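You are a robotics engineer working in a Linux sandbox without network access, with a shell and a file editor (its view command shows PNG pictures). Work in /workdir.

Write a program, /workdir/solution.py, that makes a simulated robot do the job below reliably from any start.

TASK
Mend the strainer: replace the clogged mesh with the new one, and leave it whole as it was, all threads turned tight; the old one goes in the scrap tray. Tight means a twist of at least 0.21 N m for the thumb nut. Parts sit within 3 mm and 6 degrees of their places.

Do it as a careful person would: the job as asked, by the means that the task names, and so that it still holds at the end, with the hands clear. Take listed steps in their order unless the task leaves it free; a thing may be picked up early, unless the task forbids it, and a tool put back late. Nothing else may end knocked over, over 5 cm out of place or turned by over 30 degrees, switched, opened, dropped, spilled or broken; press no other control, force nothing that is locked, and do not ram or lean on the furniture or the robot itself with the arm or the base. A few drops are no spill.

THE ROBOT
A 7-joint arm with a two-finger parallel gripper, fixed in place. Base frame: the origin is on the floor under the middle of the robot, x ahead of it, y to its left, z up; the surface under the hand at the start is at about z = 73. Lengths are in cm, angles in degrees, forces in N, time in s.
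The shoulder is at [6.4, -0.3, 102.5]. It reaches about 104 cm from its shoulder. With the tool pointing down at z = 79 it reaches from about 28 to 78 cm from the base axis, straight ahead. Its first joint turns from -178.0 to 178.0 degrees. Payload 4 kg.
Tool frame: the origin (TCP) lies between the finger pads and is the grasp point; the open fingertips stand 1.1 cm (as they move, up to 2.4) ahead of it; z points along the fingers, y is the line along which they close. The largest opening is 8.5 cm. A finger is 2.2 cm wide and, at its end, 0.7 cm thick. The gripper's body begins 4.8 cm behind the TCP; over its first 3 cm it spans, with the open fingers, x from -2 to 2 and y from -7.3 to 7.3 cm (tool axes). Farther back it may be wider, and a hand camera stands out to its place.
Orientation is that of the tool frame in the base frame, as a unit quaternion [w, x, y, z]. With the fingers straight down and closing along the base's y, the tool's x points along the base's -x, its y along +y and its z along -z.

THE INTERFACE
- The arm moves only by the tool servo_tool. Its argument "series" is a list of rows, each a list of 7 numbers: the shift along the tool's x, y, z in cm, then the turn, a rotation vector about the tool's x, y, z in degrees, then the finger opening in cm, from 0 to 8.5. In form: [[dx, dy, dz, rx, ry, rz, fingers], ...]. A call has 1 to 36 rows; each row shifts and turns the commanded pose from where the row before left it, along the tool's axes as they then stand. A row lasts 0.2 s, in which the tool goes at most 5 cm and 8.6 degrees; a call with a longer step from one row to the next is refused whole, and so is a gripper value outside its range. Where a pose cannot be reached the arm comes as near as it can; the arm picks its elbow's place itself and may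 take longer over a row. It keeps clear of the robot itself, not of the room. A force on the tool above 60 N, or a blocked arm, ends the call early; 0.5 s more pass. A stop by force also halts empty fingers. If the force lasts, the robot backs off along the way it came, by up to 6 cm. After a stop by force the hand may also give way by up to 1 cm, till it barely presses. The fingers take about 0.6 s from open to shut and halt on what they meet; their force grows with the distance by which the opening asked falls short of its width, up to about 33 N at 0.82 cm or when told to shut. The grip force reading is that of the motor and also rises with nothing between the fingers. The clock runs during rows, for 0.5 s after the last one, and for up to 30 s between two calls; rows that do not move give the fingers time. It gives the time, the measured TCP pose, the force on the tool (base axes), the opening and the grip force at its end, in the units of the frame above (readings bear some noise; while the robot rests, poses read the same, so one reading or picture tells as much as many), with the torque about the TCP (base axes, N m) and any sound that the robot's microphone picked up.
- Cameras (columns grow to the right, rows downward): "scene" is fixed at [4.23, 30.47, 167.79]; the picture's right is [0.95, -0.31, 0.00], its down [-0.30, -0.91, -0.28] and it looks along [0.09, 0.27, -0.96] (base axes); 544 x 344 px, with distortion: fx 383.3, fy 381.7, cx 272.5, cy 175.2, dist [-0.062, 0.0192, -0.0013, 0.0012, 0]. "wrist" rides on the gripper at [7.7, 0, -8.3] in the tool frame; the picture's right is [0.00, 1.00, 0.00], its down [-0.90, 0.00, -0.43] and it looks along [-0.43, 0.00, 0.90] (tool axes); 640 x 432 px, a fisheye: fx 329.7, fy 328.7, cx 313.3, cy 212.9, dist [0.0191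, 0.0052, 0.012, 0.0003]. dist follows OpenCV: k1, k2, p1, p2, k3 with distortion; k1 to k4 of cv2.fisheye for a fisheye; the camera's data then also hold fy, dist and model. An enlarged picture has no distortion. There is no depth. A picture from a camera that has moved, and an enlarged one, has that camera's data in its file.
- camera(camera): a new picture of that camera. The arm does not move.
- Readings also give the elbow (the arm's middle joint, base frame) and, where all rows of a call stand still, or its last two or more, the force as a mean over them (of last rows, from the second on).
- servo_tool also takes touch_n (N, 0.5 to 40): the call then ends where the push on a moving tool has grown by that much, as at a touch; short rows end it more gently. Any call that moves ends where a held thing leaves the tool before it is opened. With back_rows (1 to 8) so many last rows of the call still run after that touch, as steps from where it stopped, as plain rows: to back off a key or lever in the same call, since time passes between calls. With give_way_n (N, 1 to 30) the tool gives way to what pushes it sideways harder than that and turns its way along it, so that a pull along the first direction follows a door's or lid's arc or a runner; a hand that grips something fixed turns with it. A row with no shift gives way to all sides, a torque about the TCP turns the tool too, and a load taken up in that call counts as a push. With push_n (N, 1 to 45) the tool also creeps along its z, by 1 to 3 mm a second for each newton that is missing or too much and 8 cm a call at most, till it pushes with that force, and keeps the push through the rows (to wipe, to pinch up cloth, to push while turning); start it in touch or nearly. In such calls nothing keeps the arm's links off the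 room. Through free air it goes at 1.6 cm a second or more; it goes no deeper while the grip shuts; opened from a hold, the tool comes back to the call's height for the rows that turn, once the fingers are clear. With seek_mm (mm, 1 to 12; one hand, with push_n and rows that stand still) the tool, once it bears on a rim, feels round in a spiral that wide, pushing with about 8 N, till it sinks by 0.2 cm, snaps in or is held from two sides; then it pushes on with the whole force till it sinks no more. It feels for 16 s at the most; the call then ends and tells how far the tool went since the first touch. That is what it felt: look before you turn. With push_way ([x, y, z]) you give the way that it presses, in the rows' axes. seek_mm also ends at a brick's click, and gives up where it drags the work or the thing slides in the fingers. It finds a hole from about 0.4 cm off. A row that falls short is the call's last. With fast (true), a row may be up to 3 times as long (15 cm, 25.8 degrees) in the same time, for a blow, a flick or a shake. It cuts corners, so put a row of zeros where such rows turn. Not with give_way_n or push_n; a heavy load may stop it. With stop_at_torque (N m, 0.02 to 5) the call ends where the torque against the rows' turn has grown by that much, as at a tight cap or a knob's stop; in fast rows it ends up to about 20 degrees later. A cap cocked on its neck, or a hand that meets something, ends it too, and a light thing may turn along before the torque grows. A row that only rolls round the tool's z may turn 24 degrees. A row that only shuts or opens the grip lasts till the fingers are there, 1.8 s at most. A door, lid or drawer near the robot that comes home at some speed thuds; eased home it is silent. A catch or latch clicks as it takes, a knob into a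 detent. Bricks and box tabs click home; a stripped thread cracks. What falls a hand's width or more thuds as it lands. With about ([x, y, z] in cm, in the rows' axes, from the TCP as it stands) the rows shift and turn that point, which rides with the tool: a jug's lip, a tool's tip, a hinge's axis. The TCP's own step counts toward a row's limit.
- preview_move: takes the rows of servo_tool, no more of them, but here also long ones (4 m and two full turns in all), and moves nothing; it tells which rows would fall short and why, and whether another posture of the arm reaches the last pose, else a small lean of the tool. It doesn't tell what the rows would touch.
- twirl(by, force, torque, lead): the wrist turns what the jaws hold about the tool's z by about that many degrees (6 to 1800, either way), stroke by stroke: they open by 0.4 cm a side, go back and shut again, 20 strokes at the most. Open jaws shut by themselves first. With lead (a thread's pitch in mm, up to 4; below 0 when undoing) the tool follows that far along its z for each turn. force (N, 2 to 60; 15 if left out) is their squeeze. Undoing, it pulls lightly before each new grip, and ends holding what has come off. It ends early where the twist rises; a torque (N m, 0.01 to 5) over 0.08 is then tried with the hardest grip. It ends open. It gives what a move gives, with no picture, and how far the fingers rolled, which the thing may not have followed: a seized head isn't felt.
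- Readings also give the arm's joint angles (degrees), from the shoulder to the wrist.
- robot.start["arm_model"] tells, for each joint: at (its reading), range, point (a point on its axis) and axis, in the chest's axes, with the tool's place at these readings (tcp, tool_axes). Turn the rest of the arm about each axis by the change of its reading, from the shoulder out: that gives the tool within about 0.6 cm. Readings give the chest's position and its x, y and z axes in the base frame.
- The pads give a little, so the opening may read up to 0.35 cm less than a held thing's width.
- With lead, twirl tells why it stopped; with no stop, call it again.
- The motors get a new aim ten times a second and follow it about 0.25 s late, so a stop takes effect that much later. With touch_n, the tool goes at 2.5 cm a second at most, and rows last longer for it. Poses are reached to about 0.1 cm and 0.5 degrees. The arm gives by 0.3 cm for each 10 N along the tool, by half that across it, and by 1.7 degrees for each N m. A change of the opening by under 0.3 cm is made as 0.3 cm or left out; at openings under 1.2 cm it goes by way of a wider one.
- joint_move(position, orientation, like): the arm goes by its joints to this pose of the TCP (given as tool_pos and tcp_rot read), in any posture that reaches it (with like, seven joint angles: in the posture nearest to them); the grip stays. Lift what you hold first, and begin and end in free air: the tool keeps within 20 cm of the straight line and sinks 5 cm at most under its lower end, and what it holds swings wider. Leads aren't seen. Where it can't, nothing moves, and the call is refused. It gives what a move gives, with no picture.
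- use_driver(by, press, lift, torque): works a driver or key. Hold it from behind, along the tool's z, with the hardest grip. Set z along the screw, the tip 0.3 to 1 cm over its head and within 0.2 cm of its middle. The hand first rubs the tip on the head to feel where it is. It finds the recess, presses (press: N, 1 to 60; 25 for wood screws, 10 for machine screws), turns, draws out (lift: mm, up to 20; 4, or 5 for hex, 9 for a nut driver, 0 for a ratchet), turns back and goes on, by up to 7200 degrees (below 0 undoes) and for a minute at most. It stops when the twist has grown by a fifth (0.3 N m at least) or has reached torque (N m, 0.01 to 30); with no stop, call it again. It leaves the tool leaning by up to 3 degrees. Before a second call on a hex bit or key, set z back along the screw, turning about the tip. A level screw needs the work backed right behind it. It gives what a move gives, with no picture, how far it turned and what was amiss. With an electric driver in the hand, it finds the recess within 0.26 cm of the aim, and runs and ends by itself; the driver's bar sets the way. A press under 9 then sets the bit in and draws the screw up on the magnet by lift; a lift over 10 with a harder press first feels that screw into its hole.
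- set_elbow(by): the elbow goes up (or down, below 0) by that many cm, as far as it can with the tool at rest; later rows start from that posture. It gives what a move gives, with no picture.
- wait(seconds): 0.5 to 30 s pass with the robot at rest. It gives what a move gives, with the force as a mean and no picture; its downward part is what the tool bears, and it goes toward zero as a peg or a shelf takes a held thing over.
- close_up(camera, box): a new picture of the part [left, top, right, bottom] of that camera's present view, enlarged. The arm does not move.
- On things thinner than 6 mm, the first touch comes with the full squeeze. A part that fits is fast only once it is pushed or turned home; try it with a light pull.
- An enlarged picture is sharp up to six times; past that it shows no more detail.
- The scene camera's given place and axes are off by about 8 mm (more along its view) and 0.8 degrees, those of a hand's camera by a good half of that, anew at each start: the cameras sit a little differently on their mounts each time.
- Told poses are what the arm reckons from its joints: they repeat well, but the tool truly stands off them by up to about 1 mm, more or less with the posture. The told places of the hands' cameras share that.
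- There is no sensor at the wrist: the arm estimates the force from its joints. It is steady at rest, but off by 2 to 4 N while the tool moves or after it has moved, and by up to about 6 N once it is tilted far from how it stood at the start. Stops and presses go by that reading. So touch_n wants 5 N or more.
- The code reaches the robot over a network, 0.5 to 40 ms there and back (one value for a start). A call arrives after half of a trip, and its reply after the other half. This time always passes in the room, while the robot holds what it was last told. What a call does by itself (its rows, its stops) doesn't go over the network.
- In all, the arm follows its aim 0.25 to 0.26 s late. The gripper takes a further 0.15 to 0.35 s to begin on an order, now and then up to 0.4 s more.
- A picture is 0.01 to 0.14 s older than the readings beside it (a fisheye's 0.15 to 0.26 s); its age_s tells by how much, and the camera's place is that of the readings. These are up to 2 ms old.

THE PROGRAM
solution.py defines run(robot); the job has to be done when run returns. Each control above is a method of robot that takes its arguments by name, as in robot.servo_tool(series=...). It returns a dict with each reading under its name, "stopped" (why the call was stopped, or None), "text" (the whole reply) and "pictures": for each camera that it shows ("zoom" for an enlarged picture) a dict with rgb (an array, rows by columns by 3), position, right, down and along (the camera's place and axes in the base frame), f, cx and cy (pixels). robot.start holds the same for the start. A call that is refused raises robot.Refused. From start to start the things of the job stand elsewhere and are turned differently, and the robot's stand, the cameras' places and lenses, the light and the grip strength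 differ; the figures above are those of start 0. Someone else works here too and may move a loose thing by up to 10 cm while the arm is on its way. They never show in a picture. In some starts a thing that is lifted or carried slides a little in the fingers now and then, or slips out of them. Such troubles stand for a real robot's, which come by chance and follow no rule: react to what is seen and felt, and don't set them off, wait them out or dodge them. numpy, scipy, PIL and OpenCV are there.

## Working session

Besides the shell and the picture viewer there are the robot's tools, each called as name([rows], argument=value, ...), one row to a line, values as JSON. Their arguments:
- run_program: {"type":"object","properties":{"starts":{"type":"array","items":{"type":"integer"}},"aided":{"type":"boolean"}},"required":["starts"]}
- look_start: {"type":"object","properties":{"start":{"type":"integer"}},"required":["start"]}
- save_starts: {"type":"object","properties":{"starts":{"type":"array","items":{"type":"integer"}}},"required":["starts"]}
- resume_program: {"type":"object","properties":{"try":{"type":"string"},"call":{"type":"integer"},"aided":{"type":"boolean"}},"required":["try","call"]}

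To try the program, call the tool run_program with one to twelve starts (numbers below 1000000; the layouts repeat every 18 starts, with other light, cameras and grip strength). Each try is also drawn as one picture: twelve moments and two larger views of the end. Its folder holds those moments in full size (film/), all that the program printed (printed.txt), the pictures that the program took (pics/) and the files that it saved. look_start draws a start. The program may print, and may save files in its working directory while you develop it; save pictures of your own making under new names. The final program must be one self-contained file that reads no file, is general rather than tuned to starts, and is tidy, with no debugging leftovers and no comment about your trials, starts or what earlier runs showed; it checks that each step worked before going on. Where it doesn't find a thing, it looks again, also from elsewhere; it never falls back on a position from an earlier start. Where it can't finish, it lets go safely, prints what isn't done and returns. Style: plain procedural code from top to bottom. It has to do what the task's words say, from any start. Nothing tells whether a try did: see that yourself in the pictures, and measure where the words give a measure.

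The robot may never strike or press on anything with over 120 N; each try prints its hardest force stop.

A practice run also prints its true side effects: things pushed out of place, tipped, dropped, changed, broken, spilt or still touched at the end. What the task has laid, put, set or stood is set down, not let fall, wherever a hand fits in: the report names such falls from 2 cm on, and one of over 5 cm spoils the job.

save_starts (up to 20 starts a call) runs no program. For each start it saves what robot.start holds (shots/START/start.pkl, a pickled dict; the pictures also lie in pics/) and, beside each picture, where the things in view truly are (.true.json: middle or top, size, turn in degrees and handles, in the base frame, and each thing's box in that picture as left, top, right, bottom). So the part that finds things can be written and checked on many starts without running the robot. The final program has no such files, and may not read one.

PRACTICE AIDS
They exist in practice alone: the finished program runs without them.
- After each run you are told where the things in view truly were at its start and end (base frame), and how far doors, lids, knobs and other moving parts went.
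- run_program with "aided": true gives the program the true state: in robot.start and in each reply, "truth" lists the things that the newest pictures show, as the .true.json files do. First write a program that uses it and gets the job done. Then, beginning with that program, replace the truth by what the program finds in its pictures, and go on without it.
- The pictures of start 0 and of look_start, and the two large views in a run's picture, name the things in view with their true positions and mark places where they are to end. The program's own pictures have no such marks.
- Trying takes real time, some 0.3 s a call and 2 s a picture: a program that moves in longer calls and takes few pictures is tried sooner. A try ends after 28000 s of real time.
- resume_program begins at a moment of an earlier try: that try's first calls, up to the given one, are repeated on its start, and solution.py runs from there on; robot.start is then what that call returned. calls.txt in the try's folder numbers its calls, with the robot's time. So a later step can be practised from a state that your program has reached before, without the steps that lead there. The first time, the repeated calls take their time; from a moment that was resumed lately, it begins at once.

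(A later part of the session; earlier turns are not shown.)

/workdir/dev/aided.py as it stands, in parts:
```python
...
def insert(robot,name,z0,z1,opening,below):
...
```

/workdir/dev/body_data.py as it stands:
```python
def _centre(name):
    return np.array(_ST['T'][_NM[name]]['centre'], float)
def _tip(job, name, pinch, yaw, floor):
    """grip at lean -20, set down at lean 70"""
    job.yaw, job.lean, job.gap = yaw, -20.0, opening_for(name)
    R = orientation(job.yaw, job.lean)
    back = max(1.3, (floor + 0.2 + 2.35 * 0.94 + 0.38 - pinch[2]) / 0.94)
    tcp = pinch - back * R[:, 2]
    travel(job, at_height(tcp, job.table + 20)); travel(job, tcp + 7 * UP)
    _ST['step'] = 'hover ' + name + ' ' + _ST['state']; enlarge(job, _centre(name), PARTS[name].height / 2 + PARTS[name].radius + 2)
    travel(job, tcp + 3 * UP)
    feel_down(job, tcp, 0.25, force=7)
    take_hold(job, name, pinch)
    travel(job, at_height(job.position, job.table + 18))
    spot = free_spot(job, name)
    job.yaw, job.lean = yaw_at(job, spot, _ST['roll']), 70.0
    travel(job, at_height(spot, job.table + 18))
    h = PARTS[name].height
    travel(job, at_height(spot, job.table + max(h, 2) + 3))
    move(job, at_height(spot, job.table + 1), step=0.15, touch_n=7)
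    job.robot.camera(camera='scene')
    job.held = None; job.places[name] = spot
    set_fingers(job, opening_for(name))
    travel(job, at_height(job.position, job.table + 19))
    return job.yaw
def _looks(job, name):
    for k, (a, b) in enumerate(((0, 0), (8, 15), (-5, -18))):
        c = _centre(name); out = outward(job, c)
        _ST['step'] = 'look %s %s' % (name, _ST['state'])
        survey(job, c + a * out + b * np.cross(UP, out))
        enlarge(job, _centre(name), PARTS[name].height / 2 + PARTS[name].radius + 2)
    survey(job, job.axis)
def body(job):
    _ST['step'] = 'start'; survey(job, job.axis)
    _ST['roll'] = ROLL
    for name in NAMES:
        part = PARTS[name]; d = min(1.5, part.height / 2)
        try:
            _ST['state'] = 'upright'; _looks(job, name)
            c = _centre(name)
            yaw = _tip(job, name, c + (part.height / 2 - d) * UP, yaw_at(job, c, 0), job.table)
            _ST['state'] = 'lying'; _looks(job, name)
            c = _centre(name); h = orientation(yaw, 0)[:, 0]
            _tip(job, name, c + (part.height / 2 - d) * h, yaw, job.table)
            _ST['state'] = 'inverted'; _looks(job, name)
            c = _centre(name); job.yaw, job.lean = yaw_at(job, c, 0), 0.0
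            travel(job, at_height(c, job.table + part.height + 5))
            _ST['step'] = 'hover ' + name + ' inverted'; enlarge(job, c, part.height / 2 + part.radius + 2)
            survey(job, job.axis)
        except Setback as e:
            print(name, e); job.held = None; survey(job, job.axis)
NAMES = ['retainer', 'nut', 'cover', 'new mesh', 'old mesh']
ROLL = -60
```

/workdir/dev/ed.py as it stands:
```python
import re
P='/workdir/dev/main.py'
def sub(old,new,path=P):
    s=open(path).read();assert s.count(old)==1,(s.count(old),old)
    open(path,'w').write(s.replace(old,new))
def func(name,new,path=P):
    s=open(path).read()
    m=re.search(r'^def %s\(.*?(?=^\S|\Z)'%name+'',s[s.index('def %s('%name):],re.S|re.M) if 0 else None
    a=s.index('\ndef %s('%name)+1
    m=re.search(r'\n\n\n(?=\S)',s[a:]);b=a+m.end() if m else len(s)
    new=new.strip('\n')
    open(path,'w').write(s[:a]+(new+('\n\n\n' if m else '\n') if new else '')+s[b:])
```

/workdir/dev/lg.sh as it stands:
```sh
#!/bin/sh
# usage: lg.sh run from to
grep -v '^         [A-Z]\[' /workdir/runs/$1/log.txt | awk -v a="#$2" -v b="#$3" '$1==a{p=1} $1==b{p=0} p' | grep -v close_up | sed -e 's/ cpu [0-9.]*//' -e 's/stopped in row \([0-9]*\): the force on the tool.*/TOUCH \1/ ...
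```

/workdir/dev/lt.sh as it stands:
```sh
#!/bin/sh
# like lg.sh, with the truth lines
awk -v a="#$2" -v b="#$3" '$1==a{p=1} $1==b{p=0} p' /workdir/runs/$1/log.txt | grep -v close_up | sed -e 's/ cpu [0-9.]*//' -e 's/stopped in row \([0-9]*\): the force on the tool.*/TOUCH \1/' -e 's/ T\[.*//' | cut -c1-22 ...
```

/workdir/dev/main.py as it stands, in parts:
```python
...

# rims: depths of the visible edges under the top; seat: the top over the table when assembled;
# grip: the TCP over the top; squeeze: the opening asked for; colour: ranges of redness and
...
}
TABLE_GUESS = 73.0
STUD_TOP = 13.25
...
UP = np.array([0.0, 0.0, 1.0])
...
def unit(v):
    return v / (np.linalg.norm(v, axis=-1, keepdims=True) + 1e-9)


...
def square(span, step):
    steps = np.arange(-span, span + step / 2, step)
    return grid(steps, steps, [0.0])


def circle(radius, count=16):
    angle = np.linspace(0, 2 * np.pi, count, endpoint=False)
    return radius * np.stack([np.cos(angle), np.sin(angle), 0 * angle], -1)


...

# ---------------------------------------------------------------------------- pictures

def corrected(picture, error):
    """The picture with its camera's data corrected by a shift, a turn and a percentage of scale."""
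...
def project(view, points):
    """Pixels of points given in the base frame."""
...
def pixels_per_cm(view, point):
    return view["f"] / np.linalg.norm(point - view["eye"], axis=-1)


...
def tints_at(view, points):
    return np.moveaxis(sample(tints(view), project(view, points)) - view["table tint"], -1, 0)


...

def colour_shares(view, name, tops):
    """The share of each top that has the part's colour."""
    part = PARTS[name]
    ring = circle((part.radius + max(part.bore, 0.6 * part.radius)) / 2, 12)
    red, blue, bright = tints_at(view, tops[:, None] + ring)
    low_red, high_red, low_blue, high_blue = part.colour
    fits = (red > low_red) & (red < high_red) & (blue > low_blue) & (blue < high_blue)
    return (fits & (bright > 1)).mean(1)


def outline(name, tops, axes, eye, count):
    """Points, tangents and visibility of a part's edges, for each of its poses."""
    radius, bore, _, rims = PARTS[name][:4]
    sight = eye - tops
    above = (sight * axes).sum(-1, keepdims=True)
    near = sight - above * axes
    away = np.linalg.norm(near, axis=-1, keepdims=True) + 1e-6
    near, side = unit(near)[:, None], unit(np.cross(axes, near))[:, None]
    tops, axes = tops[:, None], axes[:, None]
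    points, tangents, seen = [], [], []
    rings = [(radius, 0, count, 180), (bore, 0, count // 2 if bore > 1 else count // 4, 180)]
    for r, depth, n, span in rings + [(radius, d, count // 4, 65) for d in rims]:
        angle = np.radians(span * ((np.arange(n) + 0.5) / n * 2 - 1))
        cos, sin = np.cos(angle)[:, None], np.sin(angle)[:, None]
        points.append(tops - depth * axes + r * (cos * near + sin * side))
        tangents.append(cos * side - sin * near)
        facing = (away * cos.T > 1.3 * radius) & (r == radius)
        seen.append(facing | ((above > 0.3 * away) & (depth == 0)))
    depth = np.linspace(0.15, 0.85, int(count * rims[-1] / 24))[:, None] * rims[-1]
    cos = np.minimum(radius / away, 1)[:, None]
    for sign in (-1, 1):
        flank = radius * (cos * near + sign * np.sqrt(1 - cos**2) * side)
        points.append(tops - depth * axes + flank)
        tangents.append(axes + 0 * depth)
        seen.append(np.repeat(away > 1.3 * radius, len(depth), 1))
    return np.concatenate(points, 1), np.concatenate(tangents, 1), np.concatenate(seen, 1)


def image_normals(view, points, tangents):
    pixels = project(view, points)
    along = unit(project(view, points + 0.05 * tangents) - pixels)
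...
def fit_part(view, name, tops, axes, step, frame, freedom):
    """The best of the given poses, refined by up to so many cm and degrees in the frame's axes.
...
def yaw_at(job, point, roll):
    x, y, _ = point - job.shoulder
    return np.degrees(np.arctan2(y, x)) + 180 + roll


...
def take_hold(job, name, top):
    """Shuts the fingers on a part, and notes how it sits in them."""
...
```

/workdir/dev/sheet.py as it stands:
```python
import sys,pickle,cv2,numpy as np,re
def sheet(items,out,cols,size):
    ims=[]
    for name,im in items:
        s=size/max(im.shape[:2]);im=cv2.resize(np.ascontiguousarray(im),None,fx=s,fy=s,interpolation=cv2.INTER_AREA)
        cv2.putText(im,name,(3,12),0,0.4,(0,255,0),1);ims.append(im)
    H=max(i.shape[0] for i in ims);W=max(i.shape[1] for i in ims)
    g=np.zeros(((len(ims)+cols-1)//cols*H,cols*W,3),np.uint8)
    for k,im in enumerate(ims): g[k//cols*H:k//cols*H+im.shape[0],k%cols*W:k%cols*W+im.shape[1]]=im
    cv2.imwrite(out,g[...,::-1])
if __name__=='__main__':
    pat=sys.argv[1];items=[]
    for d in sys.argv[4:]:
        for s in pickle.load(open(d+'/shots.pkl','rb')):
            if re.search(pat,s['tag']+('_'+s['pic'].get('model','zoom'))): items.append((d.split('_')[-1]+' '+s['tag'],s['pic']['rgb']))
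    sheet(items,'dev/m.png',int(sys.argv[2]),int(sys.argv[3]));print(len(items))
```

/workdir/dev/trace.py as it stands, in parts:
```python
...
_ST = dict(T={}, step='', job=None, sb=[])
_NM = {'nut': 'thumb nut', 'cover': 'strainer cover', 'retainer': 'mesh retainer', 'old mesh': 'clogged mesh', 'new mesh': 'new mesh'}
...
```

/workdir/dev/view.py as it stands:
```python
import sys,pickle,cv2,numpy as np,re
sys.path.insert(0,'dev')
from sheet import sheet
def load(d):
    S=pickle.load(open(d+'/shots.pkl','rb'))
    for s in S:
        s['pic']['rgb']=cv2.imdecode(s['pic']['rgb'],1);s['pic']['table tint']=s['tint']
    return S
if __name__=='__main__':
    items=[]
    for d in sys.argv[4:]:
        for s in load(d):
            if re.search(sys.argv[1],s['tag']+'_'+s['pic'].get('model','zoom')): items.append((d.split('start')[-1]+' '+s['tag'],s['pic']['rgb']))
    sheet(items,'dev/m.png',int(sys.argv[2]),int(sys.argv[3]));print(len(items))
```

```bash
cd /workdir; cut -c1-200 runs/013_start10/log.txt | grep -v "close_up\|camera" | sed -e 's/ T\[.*//' -e 's/stopped in row \([0-9]*\): the force on the tool.*/TOUCH \1/' | sed -n 14,75p; python dev/view.py '(look|hover).*zoom' 8 190 runs/013_start10
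```

```text
  #149 servo {'n': 6} t 450.8 [47.53, -16.91, 91.89] F [-2.3, -2.2, -1.5] tz -0.24 gap 6.23 0.0 q7 4.8  
  #150 servo {'n': 8} t 452.9 [47.63, -16.95, 96.99] F [-2.2, -0.4, -0.6] tz -0.01 gap 8.53 0.1 q7 22.7  
  #151 servo {'n': 8} t 455.0 [57.1, -5.89, 110.98] F [-1.3, -1.2, 0.3] tz -0.07 gap 8.53 0.1 q7 0.7  
  #153 servo {'n': 6} t 456.7 [41.87, -5.48, 111.02] F [-1.7, -2.0, 0.9] tz 0.05 gap 8.53 0.0 q7 0.4  
  #156 servo {'n': 6} t 458.5 [51.97, 5.41, 110.97] F [-2.2, -1.6, -0.3] tz -0.06 gap 8.53 0.0 q7 -0.7  
  #159 servo {'n': 10} t 461.1 [35.55, -18.76, 110.93] F [-1.5, 0.5, 0.3] tz -0.11 gap 8.53 0.0 q7 -0.9  
  #162 servo {'n': 9} t 463.5 [57.15, -5.85, 111.0] F [-2.0, -2.3, -0.6] tz 0.03 gap 8.53 0.2 q7 0.6  
  #164 servo {'n': 7} t 465.4 [52.43, -7.15, 92.95] F [-2.5, -0.5, -1.8] tz -0.19 gap 5.51 0.0 q7 2.4  
  #165 servo {'n': 5} t 466.9 [52.39, -7.14, 82.7] F [-2.6, -2.2, -0.4] tz -0.31 gap 5.51 0.1 q7 2.1  
  #167 servo {'n': 3} t 468.1 [52.4, -7.1, 78.87] F [-3.4, -0.7, -1.1] tz 0.0 gap 5.51 0.0 q7 2.1  
  #168 servo {'touch_n': 7, 'n': 26} t 473.8 [52.39, -7.08, 75.85] F [-0.2, -2.2, -0.6] tz -0.22 gap 5.51 0.0 q7 2.2  
  #169 servo {'n': 2} t 475.1 [52.4, -7.09, 75.86] F [0.2, -2.2, -0.6] tz -0.26 gap 3.16 35.1 q7 2.2  
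         N[51.8,-6.9,73.8]/164.0/0 C[58.8,-19.8,77.7]/-104.0/0 R[46.7,-16.6,73.7]/-150.0/0 O[58.3,8.5,76.5]/-74.0/0 M[74.1,-9.7,76.1]/-147.0/0
  #170 servo {'n': 9} t 477.4 [52.39, -7.0, 90.95] F [0.3, -2.5, -4.5] tz -0.39 gap 3.16 34.7 q7 1.8  
         N[51.8,-6.8,88.9]/165.0/1 C[58.8,-19.8,77.7]/-104.0/0 R[46.7,-16.6,73.7]/-150.0/0 O[58.3,8.5,76.5]/-74.0/0 M[74.1,-9.7,76.1]/-147.0/0
   > free_spot [ 47.57 -29.55  72.99] cpu 0.0
  #171 servo {'n': 22} t 482.3 [47.67, -29.55, 90.96] F [0.1, -3.7, -2.8] tz 0.03 gap 3.16 34.9 q7 -93.1  
         N[47.6,-31.5,90.2]/-5.0/90 C[58.8,-19.8,77.7]/-104.0/0 R[46.7,-16.6,73.7]/-150.0/0 O[58.3,8.5,76.5]/-74.0/0 M[74.1,-9.7,76.1]/-147.0/0
  #172 servo {'n': 8} t 484.4 [47.61, -29.62, 78.01] F [-0.2, -4.4, -3.3] tz 0.13 gap 3.16 34.9 q7 -101.8  
         N[47.5,-31.6,77.2]/-7.0/90 C[58.8,-19.8,77.7]/-104.0/0 R[46.7,-16.6,73.7]/-150.0/0 O[58.3,8.5,76.5]/-74.0/0 M[74.1,-9.7,76.1]/-147.0/0
  #173 servo {'touch_n': 7, 'n': 27} t 488.5 [47.63, -29.6, 75.94] F [0.9, -4.2, -1.2] tz -0.17 gap 3.16 34.7 q7 -102.4 TOUCH 17
         N[47.5,-31.5,75.1]/-1.0/89 C[58.8,-19.8,77.7]/-104.0/0 R[46.7,-16.5,73.7]/-150.0/0 O[58.3,8.5,76.5]/-74.0/0 M[74.1,-9.7,76.1]/-147.0/0
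  #175 servo {'n': 2} t 489.8 [47.64, -29.59, 75.98] F [0.6, -4.3, -1.0] tz -0.06 gap 5.6 0.1 q7 -102.5  
         N[48.6,-31.6,74.6]/174.0/90 C[58.8,-19.8,77.7]/-104.0/0 R[46.7,-16.5,73.7]/-150.0/0 O[58.3,8.5,76.5]/-74.0/0 M[74.1,-9.7,76.1]/-147.0/0
  #176 servo {'n': 7} t 491.7 [47.68, -29.54, 91.89] F [0.2, -4.3, -2.5] tz -0.03 gap 5.6 0.0 q7 -90.8  
         N[47.0,-31.5,74.6]/-6.0/90 C[58.8,-19.8,77.7]/-104.0/0 R[46.7,-16.5,73.7]/-150.0/0 O[58.3,8.5,76.5]/-74.0/0 M[74.1,-9.7,76.1]/-147.0/0
  #177 servo {'n': 15} t 495.3 [47.62, -29.51, 97.05] F [-1.8, -1.2, 0.2] tz 0.07 gap 8.53 0.0 q7 -0.7  
  #178 servo {'n': 7} t 497.2 [39.09, -25.39, 110.96] F [-1.2, -2.0, -1.0] tz 0.07 gap 8.53 0.1 q7 0.8  
  #181 servo {'n': 6} t 499.0 [53.29, -20.51, 110.98] F [-2.5, -0.4, 1.1] tz -0.05 gap 8.53 0.1 q7 -0.1  
  #184 servo {'n': 10} t 501.5 [26.83, -34.12, 111.01] F [-0.4, -0.5, 0.4] tz -0.06 gap 8.53 0.1 q7 1.5  
  #187 servo {'n': 13} t 504.7 [57.22, -6.0, 110.82] F [-3.0, -2.0, 0.1] tz 0.01 gap 8.53 0.0 q7 -3.6  
  #189 servo {'n': 17} t 508.7 [47.11, -32.02, 92.9] F [-4.2, 0.5, 1.1] tz -0.41 gap 5.51 0.1 q7 -41.1  
  #190 servo {'n': 5} t 510.2 [46.97, -31.86, 82.83] F [-2.1, 0.9, 0.3] tz -0.27 gap 5.51 0.0 q7 -37.8  
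  #192 servo {'n': 4} t 511.5 [47.01, -31.92, 78.82] F [-2.7, -0.1, 1.5] tz -0.22 gap 5.51 0.1 q7 -36.5  
  #193 servo {'touch_n': 7, 'n': 25} t 517.0 [46.98, -31.94, 75.89] F [-2.4, -0.4, 2.8] tz -0.16 gap 5.51 0.0 q7 -35.4  
  #194 servo {'n': 2} t 518.5 [47.0, -31.95, 75.91] F [-3.4, -0.9, 2.3] tz -0.22 gap 3.16 35.1 q7 -35.4  
         N[47.1,-31.5,74.6]/-6.0/90 C[58.8,-19.8,77.7]/-104.0/0 R[46.7,-16.5,73.7]/-150.0/0 O[58.3,8.5,76.5]/-74.0/0 M[74.1,-9.7,76.1]/-147.0/0
  #195 servo {'n': 9} t 520.9 [46.93, -31.88, 90.97] F [-3.0, -0.1, -0.4] tz -0.26 gap 3.16 34.9 q7 -40.6  
         N[47.0,-31.4,89.7]/-6.0/90 C[58.8,-19.8,77.7]/-104.0/0 R[46.7,-16.5,73.7]/-150.0/0 O[58.3,8.5,76.5]/-74.0/0 M[74.1,-9.7,76.1]/-147.0/0
   > free_spot [51.57 -6.05 72.99] cpu 0.0
  #196 servo {'n': 17} t 524.8 [51.52, -6.0, 91.06] F [-1.7, -5.9, -0.7] tz 0.73 gap 3.16 34.9 q7 -139.6  
         N[52.1,-7.1,90.6]/-35.0/179 C[58.8,-19.8,77.7]/-104.0/0 R[46.7,-16.5,73.7]/-150.0/0 O[58.3,8.5,76.5]/-74.0/0 M[74.1,-9.7,76.1]/-147.0/0
  #197 servo {'n': 8} t 526.9 [51.43, -6.24, 77.89] F [-1.6, -3.5, 0.1] tz 0.44 gap 3.16 34.8 q7 -150.8  
         N[52.0,-7.4,77.4]/-35.0/180 C[58.8,-19.8,77.7]/-104.0/0 R[46.7,-16.5,73.7]/-150.0/0 O[58.3,8.5,76.5]/-74.0/0 M[74.1,-9.7,76.1]/-147.0/0
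  #198 servo {'touch_n': 7, 'n': 27} t 531.9 [51.66, -6.08, 75.16] F [-0.4, -3.5, -0.1] tz 0.42 gap 3.16 34.9 q7 -152.4 TOUCH 22
         N[52.2,-7.2,74.6]/-35.0/180 C[58.8,-19.8,77.7]/-104.0/0 R[46.7,-16.5,73.7]/-150.0/0 O[58.3,8.5,76.5]/-74.0/0 M[74.1,-9.7,76.1]/-147.0/0
  #200 servo {'n': 2} t 533.6 [51.66, -6.07, 75.18] F [-0.3, -5.1, -0.1] tz 0.48 gap 5.57 0.0 q7 -152.7  
         
  #201 servo {'n': 7} t 535.5 [51.64, -6.03, 91.95] F [-0.9, -4.7, -2.3] tz 0.34 gap 5.57 0.0 q7 -138.6  
  #202 servo {'n': 15} t 539.7 [51.6, -6.0, 96.99] F [-3.3, -0.8, -0.1] tz -0.23 gap 8.53 0.1 q7 -8.3  
  #203 servo {'n': 7} t 541.6 [42.45, -5.61, 111.01] F [-1.7, -0.9, -0.6] tz -0.1 gap 8.53 0.2 q7 0.3  
  #206 servo {'n': 6} t 543.4 [52.49, 5.24, 111.06] F [-3.3, -1.2, 0.9] tz 0.01 gap 8.53 0.1 q7 -4.8  
  #209 servo {'n': 10} t 545.9 [35.86, -18.8, 110.89] F [-3.9, -0.9, -1.4] tz 0.05 gap 8.53 0.2 q7 0.2  
  #212 servo {'n': 9} t 548.3 [57.21, -5.94, 111.0] F [-2.3, -1.1, 1.4] tz 0.09 gap 8.53 0.1 q7 -4.5  
  #214 servo {'n': 10} t 550.9 [52.17, -7.27, 79.6] F [-3.4, -1.0, 1.3] tz -0.03 gap 8.53 0.1 q7 -8.6  
  #216 servo {'n': 6} t 552.6 [52.22, -7.28, 92.03] F [-3.1, -0.3, -0.2] tz -0.09 gap 8.53 0.1 q7 -6.8  
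  #217 servo {'n': 4} t 553.9 [52.18, -7.26, 96.98] F [-2.5, -2.3, -0.2] tz -0.04 gap 8.53 0.0 q7 -3.2  
  #218 servo {'n': 6} t 555.6 [57.11, -5.93, 110.98] F [-2.1, 0.0, -0.3] tz 0.12 gap 8.53 0.0 q7 -4.4  
  #220 servo {'n': 6} t 557.4 [49.4, -16.28, 111.0] F [-1.2, 0.3, 0.5] tz -0.12 gap 8.53 0.0 q7 -1.9  
  #223 servo {'n': 6} t 559.2 [61.64, -7.27, 110.92] F [-1.1, -1.1, -1.3] tz 0.0 gap 8.53 0.1 q7 -5.0  
  #226 servo {'n': 10} t 561.8 [40.08, -28.53, 110.85] F [-0.7, 0.1, -0.3] tz 0.02 gap 8.53 0.1 q7 0.4  
  #229 servo {'n': 10} t 564.4 [57.22, -5.9, 110.95] F [-2.2, -2.7, 1.6] tz -0.02 gap 8.53 0.0 q7 -5.6  
35
```

View /workdir/dev/m.png

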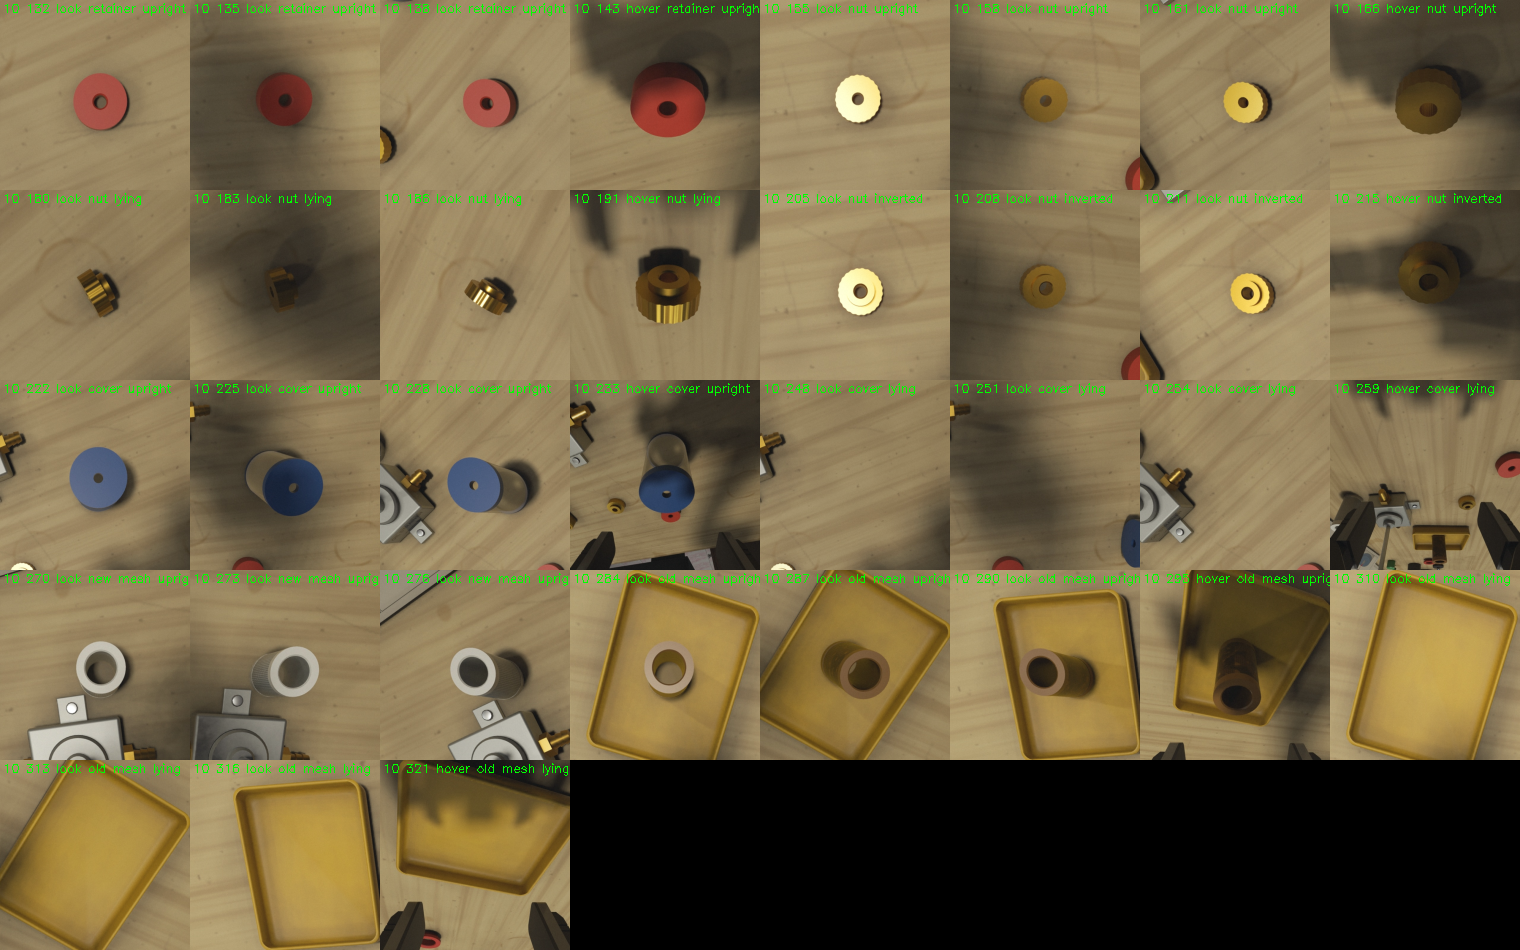

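```bash
cd /workdir; dev/lt.sh 013_start10 144 149; dev/lt.sh 013_start10 234 250;  dev/lt.sh 013_start10 277 282; dev/lt.sh 013_start10 296 311; python - <<'E'
import sys;sys.path.insert(0,'dev')
from view import *
S=load('runs/013_start10')
for s in S:
    if s['tag'].startswith('247 '): print(s['truth'])
E
python dev/view.py '(radial|^(247|309) )' 3 520 runs/013_start10
```

```text
  #144 servo {'n': 4} t 440.7 [47.42, -16.89, 78.78] F [-1.3, -1.0, -1.1] tz -0.15 gap 6.23 0.1 q7 5.8  
  #145 servo {'touch_n': 7, 'n': 26} t 444.5 [47.54, -16.93, 77.35] F [-3.4, -1.0, 0.1] tz -0.29 gap 6.23 0.1 q7 6.0 TOUCH 17
  #146 servo {'touch_n': 7, 'n': 14} t 445.8 [47.5, -16.89, 77.4] F [-2.1, 0.4, 0.5] tz -0.17 gap 6.23 0.1 q7 6.0 TOUCH 4
  #147 servo {'n': 2} t 447.3 [47.53, -16.86, 77.48] F [-1.4, -1.9, 2.4] tz -0.28 gap 0.0 27.8 q7 5.9  
  #148 servo {'n': 2} t 449.0 [47.5, -16.91, 77.48] F [-1.1, -1.5, 1.3] tz -0.25 gap 6.23 0.1 q7 6.2  
  #234 servo {'n': 4} t 569.0 [59.19, -19.98, 85.12] F [-3.3, -0.9, 0.6] tz -0.08 gap 7.83 0.0 q7 -3.0  
  #235 servo {'touch_n': 7, 'n': 26} t 574.7 [59.2, -19.97, 82.07] F [-1.4, -1.0, 1.8] tz -0.02 gap 7.83 0.0 q7 -3.2  
  #236 servo {'n': 2} t 576.7 [59.2, -19.98, 82.09] F [-2.8, -0.8, 0.4] tz -0.06 gap 5.6 34.7 q7 -3.2  
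  #237 servo {'n': 6} t 578.4 [59.21, -19.91, 91.0] F [-2.6, -2.0, -1.7] tz -0.13 gap 5.6 35.1 q7 -2.5  
   > free_spot [ 48.07 -31.05  72.99]
  #238 servo {'n': 21} t 583.1 [48.12, -31.05, 90.92] F [0.0, -5.4, -3.6] tz 0.08 gap 5.6 34.9 q7 -115.5  
  #239 servo {'n': 5} t 584.7 [47.99, -31.06, 85.34] F [-0.8, -5.6, -2.8] tz 0.07 gap 5.6 35.1 q7 -119.2  
  #240 servo {'touch_n': 7, 'n': 36} t 592.4 [48.01, -31.09, 79.99] F [-1.2, -6.3, -1.8] tz 0.14 gap 5.6 34.2 q7 -122.4  
  #241 servo {'touch_n': 7, 'n': 36} t 598.5 [48.02, -31.13, 76.38] F [-2.2, -4.4, -0.3] tz 0.38 gap 5.6 34.7 q7 -124.8 TOUCH 28
  #242 camera {}
  #243 servo {'n': 2} t 599.8 [48.02, -31.13, 76.38] F [-2.1, -4.3, -0.4] tz 0.39 gap 7.8 0.1 q7 -124.8  
  #244 servo {'n': 6} t 601.5 [47.99, -30.99, 92.05] F [-2.1, -7.3, -3.5] tz 0.0 gap 7.8 0.2 q7 -114.3  
  #245 servo {'n': 17} t 605.8 [48.03, -31.02, 96.94] F [-0.6, 0.4, -1.0] tz 0.13 gap 8.53 0.0 q7 4.3  
  #246 servo {'n': 8} t 607.9 [49.42, -16.28, 111.06] F [-1.4, -1.0, 1.6] tz -0.01 gap 8.53 0.0 q7 -9.5  
  #247 camera {}
  #249 servo {'n': 6} t 609.7 [61.65, -7.23, 110.89] F [-3.1, -2.0, -1.6] tz 0.01 gap 8.53 0.1 q7 -13.0  
  #277 servo {'n': 7} t 645.2 [57.13, -5.88, 111.02] F [-0.3, -0.8, 0.1] tz 0.13 gap 8.53 0.1 q7 -14.1  
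  #278 camera {}
  #279 servo {'n': 9} t 647.3 [68.62, -8.41, 99.04] F [-2.4, -1.2, 1.5] tz -0.06 gap 6.03 0.1 q7 -2.7  {'out of reach, approached as far as the arm can': 'row 5 (row 5: joint 6 at its end (1 is at the shoulder); short by
  #280 servo {'n': 7} t 649.7 [57.22, -5.86, 111.05] F [-2.6, -0.8, 1.7] tz 0.24 gap 8.53 0.1 q7 -15.0  
  #281 camera {}
  #296 servo {'n': 3} t 662.0 [58.68, 8.64, 82.34] F [-1.8, -0.2, -0.9] tz -0.02 gap 6.03 0.0 q7 -17.2  
  #297 servo {'touch_n': 7, 'n': 26} t 667.7 [58.75, 8.68, 79.35] F [-1.4, -1.2, -0.1] tz -0.03 gap 6.03 0.0 q7 -17.4  
  #298 servo {'n': 2} t 669.4 [58.79, 8.64, 79.36] F [-2.3, -2.6, -0.9] tz -0.23 gap 3.51 20.7 q7 -17.3  
  #299 servo {'n': 7} t 671.3 [58.81, 8.66, 91.0] F [-2.1, -1.2, -1.9] tz -0.12 gap 3.51 19.7 q7 -15.5  
   > free_spot [ 58.57 -20.05  72.99]
  #300 servo {'n': 22} t 676.3 [58.44, -20.06, 91.03] F [-2.2, -3.1, -1.3] tz 0.35 gap 3.51 19.5 q7 -139.2  
  #301 servo {'n': 6} t 678.0 [58.6, -20.06, 82.21] F [0.3, -5.3, -1.1] tz 0.39 gap 3.51 20.3 q7 -148.9  
  #302 servo {'touch_n': 7, 'n': 36} t 685.7 [58.67, -20.06, 76.86] F [-1.5, -3.4, -0.2] tz 0.28 gap 3.51 19.8 q7 -152.7  
  #303 servo {'touch_n': 7, 'n': 19} t 689.1 [58.64, -20.07, 75.39] F [-0.7, -4.7, -0.5] tz 0.33 gap 3.51 19.4 q7 -153.7 TOUCH 14
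  #304 camera {}
  #305 servo {'n': 2} t 690.4 [58.63, -20.07, 75.39] F [-0.5, -4.8, -0.9] tz 0.35 gap 6.0 0.0 q7 -153.7  
  #306 servo {'n': 7} t 692.4 [58.59, -20.12, 91.99] F [-0.1, -4.2, -1.6] tz 0.26 gap 6.0 0.0 q7 -138.0  
  #307 servo {'n': 19} t 697.5 [58.61, -20.14, 96.94] F [-1.5, 0.2, -1.3] tz 0.01 gap 8.53 0.1 q7 5.9  
  #308 servo {'n': 11} t 700.3 [48.31, 6.89, 111.01] F [-2.0, -1.7, 0.0] tz 0.05 gap 8.53 0.0 q7 -18.0  
  #309 camera {}
[]
6
```

View /workdir/dev/m.png

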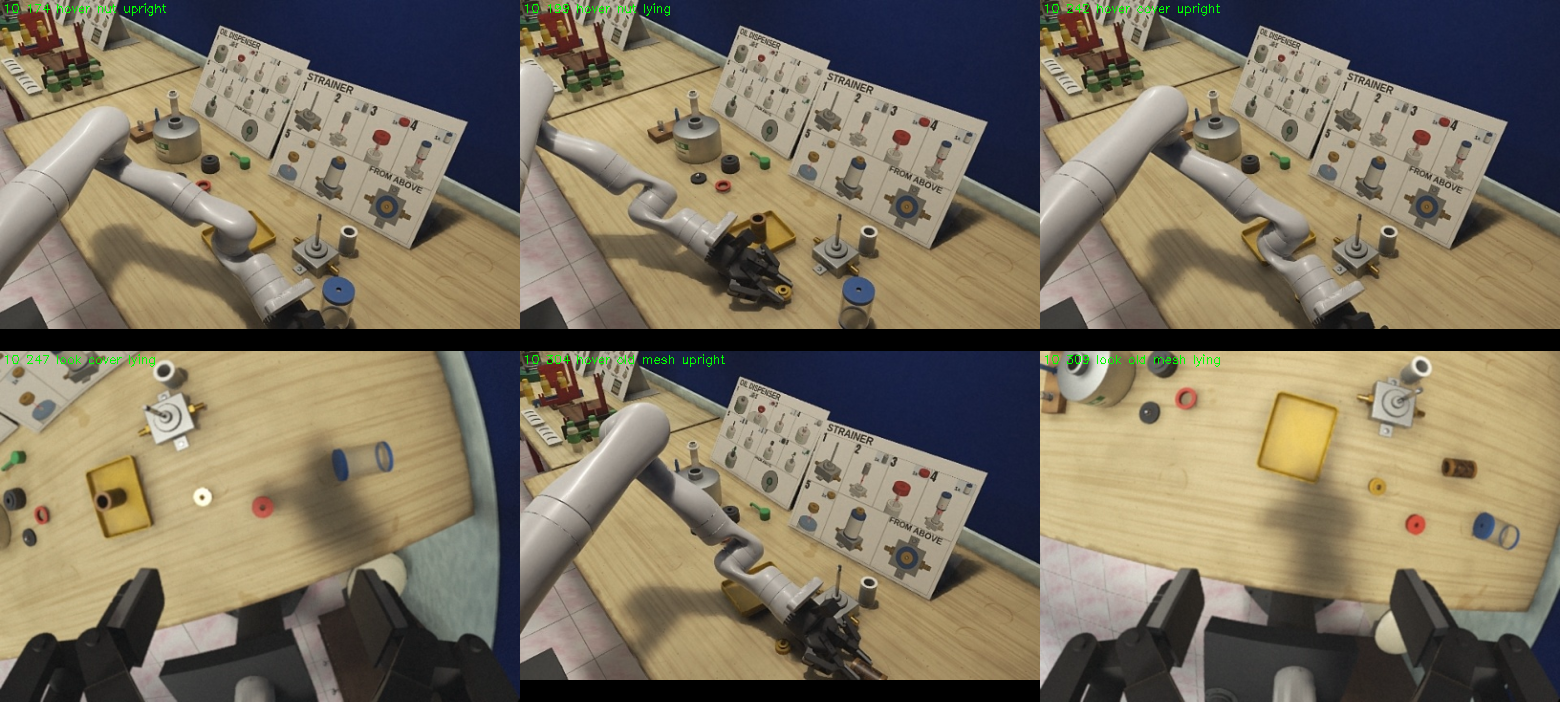

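```bash
cd /workdir; python - <<'E'
import sys;sys.path.insert(0,'dev')
from ed import *
s=open(P).read()
a=s.index('# rims: depths');b=s.index('TABLE_GUESS = ')
s=s[:a]+'''# rims: depths of the wall's edges under the top; underside: radii and depths of the edges seen from
# below; seat: the top over the table when assembled; squeeze: the opening asked for; colour: ranges
# of redness and blueness, counted from those of the table.
Part = namedtuple("Part", "radius bore height rims underside seat squeeze colour")
MESH_SHAPE = 1.8, 1.22, 6.2, (0.7, 6.2), ((1.8, 6.2), (1.22, 6.2))
PARTS = {
    "nut": Part(1.57, 0.42, 1.6, (1.2,), ((1.57, 1.1), (0.9, 1.6), (0.42, 1.6)),
                13.95, 0.0, (-0.4, 0.4, -3.0, 0.45)),
    "cover": Part(2.8, 0.47, 9.35, (0.95,), ((2.8, 9.35), (2.5, 9.35)),
                  12.35, 0.0, (-3.0, 0.0, 0.35, 3.0)),
    "retainer": Part(1.9, 0.54, 1.4, (1.4,), ((1.9, 1.4), (0.54, 1.4)),
                     11.4, 0.0, (0.18, 3.0, -0.3, 0.6)),
    "old mesh": Part(*MESH_SHAPE, 10.0, 3.2, (-0.03, 0.4, -3.0, 0.15)),
    "new mesh": Part(*MESH_SHAPE, 10.0, 3.2, (-0.3, 0.03, 0.1, 0.5)),
}
'''+s[b:]
open(P,'w').write(s)

sub('''# ---------------------------------------------------------------------------- pictures
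''','''def standoff(name, axes):
    """How high a part's middle lies over what it rests on."""
    part, upness = PARTS[name], np.clip(np.abs(axes[..., 2:]), 0, 1)
    return upness * part.height / 2 + np.sqrt(1 - upness**2) * part.radius


def foot_of(name, top, axis):
    """The point under a part's middle, on what it rests on."""
    return top - axis * PARTS[name].height / 2 - standoff(name, axis) * UP


def resting_poses(name, feet, axes):
    """Tops and axes of a part that rests on each of the points, with each of the axes."""
    tops = feet[:, None] - foot_of(name, 0, axes)
    return tops.reshape(-1, 3), np.tile(axes, (len(feet), 1))


def tilted_axes(tilt, count):
    return circle(np.sin(np.radians(tilt)), count) + np.cos(np.radians(tilt)) * UP


# ---------------------------------------------------------------------------- pictures
''')

func('colour_shares','''
def sight_lines(tops, axes, eye):
    """For each pose, how far the eye is over the top and off the axis, and two ways across it."""
    above = ((eye - tops) * axes).sum(-1, keepdims=True)
    near = eye - tops - above * axes
    away = np.linalg.norm(near, axis=-1, keepdims=True) + 1e-6
    return above, away, unit(near)[:, None], unit(np.cross(axes, near))[:, None]


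def colour_shares(view, name, tops, axes):
    """For each pose, the share of the part's top end that has its colour."""
    part = PARTS[name]
    ring = circle((part.radius + max(part.bore, 0.6 * part.radius)) / 2, 12)
    _, _, near, side = sight_lines(tops, axes, view["eye"])
    middles = tops - 0.4 * (1 - axes[:, 2:]) * axes
    red, blue, bright = tints_at(view, middles[:, None] + ring[:, :1] * near + ring[:, 1:2] * side)
    low_red, high_red, low_blue, high_blue = part.colour
    fits = (red > low_red) & (red < high_red) & (blue > low_blue) & (blue < high_blue)
    return (fits & (bright > 1)).mean(1)
''')

func('outline','''
def outline(name, tops, axes, eye, count):
    """Points, tangents and visibility of a part's edges, for each of its poses."""
    part = PARTS[name]
    above, away, near, side = sight_lines(tops, axes, eye)
    fallen = axes[:, 2:] < 0.8
    tops, axes = tops[:, None], axes[:, None]
    rings = [(radius, 0, 180, above > 0.3 * away, radius == part.radius)
             for radius in (part.radius, part.bore)]
    rings += [(part.radius, depth, 65, False, True) for depth in part.rims]
    if fallen.any():
        rings += [(radius, depth, 180, fallen & (-above - depth > 0.3 * away),
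                   fallen & (radius == part.underside[-2][0])) for radius, depth in part.underside]
    points, tangents, seen = [], [], []
    for radius, depth, span, face_seen, on_wall in rings:
        n = count // (4 if span < 180 or radius < 0.6 else 2 if radius < part.radius else 1)
        angle = np.radians(span * ((np.arange(n) + 0.5) / n * 2 - 1))
        cos, sin = np.cos(angle)[:, None], np.sin(angle)[:, None]
        points.append(tops - depth * axes + radius * (cos * near + sin * side))
        tangents.append(cos * side - sin * near)
        seen.append(face_seen | (on_wall & (away * cos.T > 1.3 * radius)))
    depth = np.linspace(0.15, 0.85, int(count * part.rims[-1] / 24))[:, None] * part.rims[-1]
    cos = np.minimum(part.radius / away, 1)[:, None]
    for sign in (-1, 1):
        flank = part.radius * (cos * near + sign * np.sqrt(1 - cos**2) * side)
        points.append(tops - depth * axes + flank)
        tangents.append(axes + 0 * depth)
        seen.append(np.repeat(away > 1.3 * part.radius, len(depth), 1))
    return np.concatenate(points, 1), np.concatenate(tangents, 1), np.concatenate(seen, 1)
''')
E
cat > dev/t_any.py <<'E'
import sys;sys.path.insert(0,'dev')
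from view import *
import main as M, time
from main import *
def V(s):
    v=corrected(s['pic'],s['err']);v['table tint']=s['tint'];return v
def draw(v,name,top,axis,col=(0,255,0),im=None):
    im=v['rgb'].copy() if im is None else im
    p,t,seen=outline(name,top[None],axis[None],v['eye'],120)
    for q in project(v,p[seen]): cv2.circle(im,(int(round(q[0])),int(round(q[1]))),1,col,-1)
    return im
E
python - <<'E'
import sys;sys.path.insert(0,'dev')
from t_any import *
S={int(s['tag'].split()[0]):s for s in load('runs/013_start10')}
print(S[191]['pic']['rgb'].shape,S[180]['pic']['rgb'].shape)
it=[]
for k in (191,180,186,215,211,208):
    v=V(S[k]);c=np.array([47.0,-31.5,73.0]) if k<200 else np.array([52.2,-7.2,73.0])
    tops,axes=resting_poses('nut',c+square(0.6,0.1),tilted_axes(90,48) if k<200 else -UP[None])
    top,ax,sup=fit_part(v,'nut',tops,axes,0.12,np.eye(3),np.array([1,1,.1,1,1,8]))
    print(k,top.round(2),ax.round(2),sup)
    im=draw(v,'nut',top,ax);q=project(v,top-.8*ax).astype(int);h=int(2.6*pixels_per_cm(v,top))
    it.append((str(k),(255*(im[q[1]-h:q[1]+h,q[0]-h:q[0]+h]/255)**.6).astype(np.uint8)))
sheet(it,'dev/m.png',3,420)
E
```

```text
(640, 640, 3) (640, 640, 3)
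191 [ 46.99 -30.73  74.67] [ 0.1   0.99 -0.02] 0.5980392156862745
180 [ 46.82 -31.79  74.57] [-0.1 -1.   0. ] 0.5923076923076923
186 [ 46.98 -30.67  74.57] [0.1  0.99 0.  ] 0.7307692307692307
215 [52.11 -7.31 73.03] [-0.01  0.01 -1.  ] 0.69
211 [52.03 -7.27 73.04] [ 0.01  0.02 -1.  ] 0.6201298701298701
208 [52.12 -7.39 73.04] [-0.   -0.01 -1.  ] 0.7549019607843137
```

View /workdir/dev/m.png

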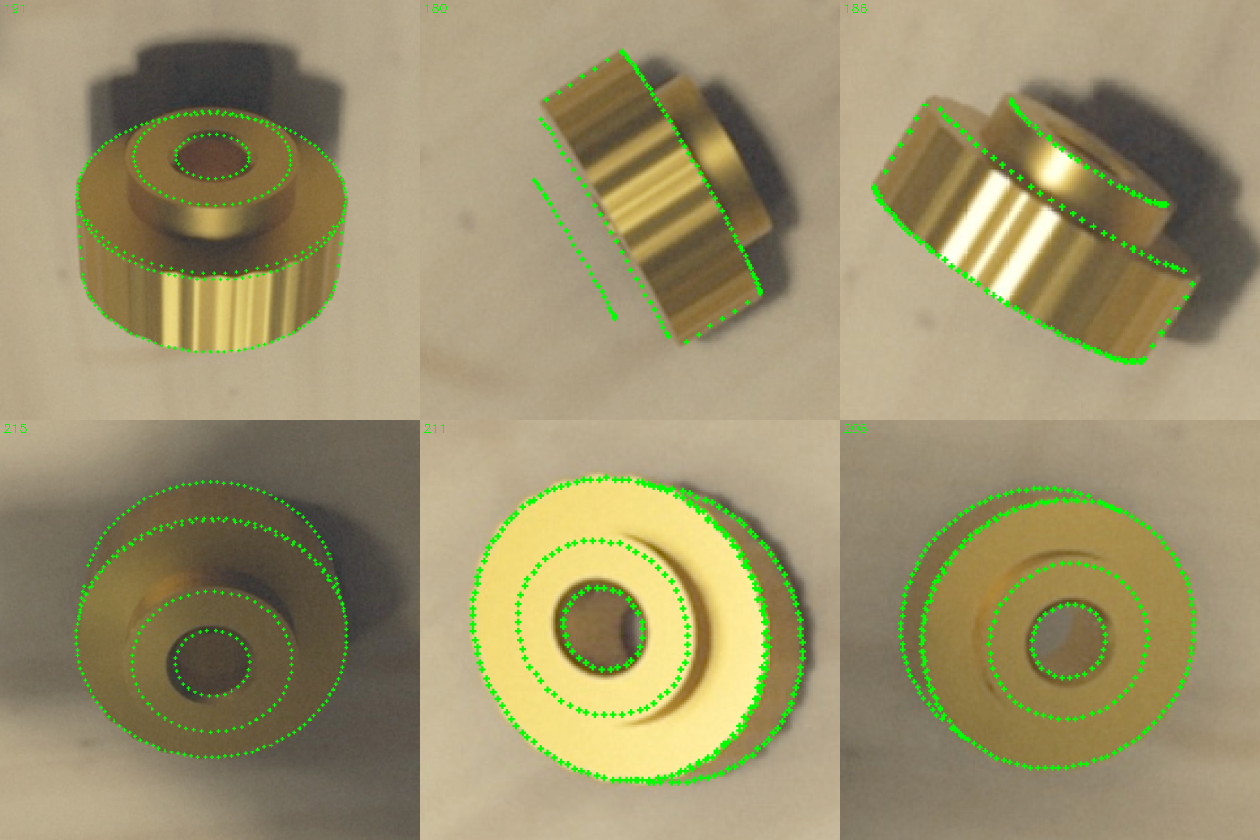

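```bash
cd /workdir; python - <<'E'
s=open('dev/body_data.py').read()
s=s.replace("""    return np.array(_ST['T'][_NM[name]]['centre'], float)""","""    return _ST.get('c' + name, np.array(_ST['T'][_NM[name]]['centre'], float))""")
s=s.replace("""    take_hold(job, name, pinch)
""","""    take_hold(job, name, pinch)
    local = job.rotation.T @ (_centre(name) - job.position)
""")
s=s.replace("""    job.robot.camera(camera='scene')
""","""    _ST['c' + name] = job.position + job.rotation @ local
""")
s=s.replace("yaw_at(job, c, 0), job.table)","yaw_at(job, c, {'retainer': 100}.get(name, 0)), job.table)")
s=s.replace("_ST['state'] = 'upright'; _looks(job, name)","_ST['state'] = 'upright'")
s=s.replace("['retainer', 'nut', 'cover', 'new mesh', 'old mesh']","['cover', 'retainer', 'old mesh']").replace("ROLL = -60","ROLL = -40")
open('dev/body_data.py','w').write(s)
E
cp dev/main.py dev/main_new.py; cp dev/main_v1.py dev/main.py; python dev/resume.py 012_start10 127 dev/body_data.py; cp dev/main_new.py dev/main.py
```

```text
built 127 discard old mesh ['nut', 'cover', 'retainer', 'old mesh']
```

resume_program(try="012_start10", call=127, aided=true)

```text
start 10: the program ran to its end; ended at 578 s after 83 calls; force stops 0; side effects: none; picture: runs/014_start10/film.png
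truly, at the start (base frame, cm): new mesh middle [74.1, -9.7, 76.1], turned -147.0 degrees; mesh retainer middle [67.1, -7.0, 83.7], turned -90.0 degrees; strainer cover middle [67.1, -7.0, 80.7], turned -90.0 degrees; thumb nut middle [67.1, -7.0, 86.1], turned -90.0 degrees; clogged mesh middle [67.1, -7.0, 79.9], turned -90.0 degrees; scrap top [58.0, 8.3, 73.4], turned -96.0 degrees; scrap tray middle [58.0, 8.3, 74.1], turned -96.0 degrees
truly, at the end (base frame, cm): new mesh middle [74.1, -9.7, 76.1], turned -147.0 degrees; mesh retainer middle [50.8, -18.6, 73.7], turned -16.0 degrees; strainer cover middle [49.0, -34.7, 75.8], turned -167.0 degrees; thumb nut middle [51.7, -7.0, 73.8], turned 165.0 degrees; clogged mesh middle [64.0, -25.1, 74.8], turned -146.0 degrees; scrap top [58.0, 8.3, 73.4], turned -96.0 degrees; scrap tray middle [58.0, 8.3, 74.1], turned -96.0 degrees
cover the cover slipped out of the fingers
old mesh the old mesh slipped out of the fingers
calls 210 heard thud #138; heard thud #205
```

```bash
cd /workdir; python dev/view.py '(look|hover).*zoom' 7 220 runs/014_start10; grep "TOUCH\|touch_n\|reach" runs/014_start10/log.txt | cut -c1-170 | sed -e 's/stopped in row \([0-9]*\): the force on the tool.*/TOUCH \1/'
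```

```text
11
  #134 servo {'touch_n': 7, 'n': 26} t 436.5 [59.24, -19.95, 82.05] F [-0.6, -0.9, 0.2] tz 0.02 gap 7.83 0.1 q7 3.9  
  #148 servo {'touch_n': 7, 'n': 25} t 468.7 [46.96, -15.87, 75.84] F [-1.8, -2.9, -0.2] tz 0.18 gap 6.21 0.1 q7 26.0  
  #153 servo {'touch_n': 7, 'n': 27} t 485.4 [58.55, -20.08, 75.73] F [-0.7, -4.3, 0.5] tz 0.55 gap 3.68 35.3 q7 -32.3 TOUCH 18
  #172 servo {'touch_n': 7, 'n': 25} t 512.0 [59.87, -22.41, 76.27] F [-0.7, -1.0, 0.2] tz -0.03 gap 6.21 0.0 q7 -16.0  
  #177 servo {'touch_n': 7, 'n': 27} t 526.6 [50.12, -17.47, 75.06] F [-2.5, -4.3, -0.2] tz 0.61 gap 3.68 35.1 q7 -60.4 TOUCH 23
  #202 servo {'touch_n': 7, 'n': 25} t 560.6 [58.71, 8.48, 79.34] F [-2.8, -2.5, 1.2] tz -0.09 gap 6.03 0.0 q7 6.8  
```

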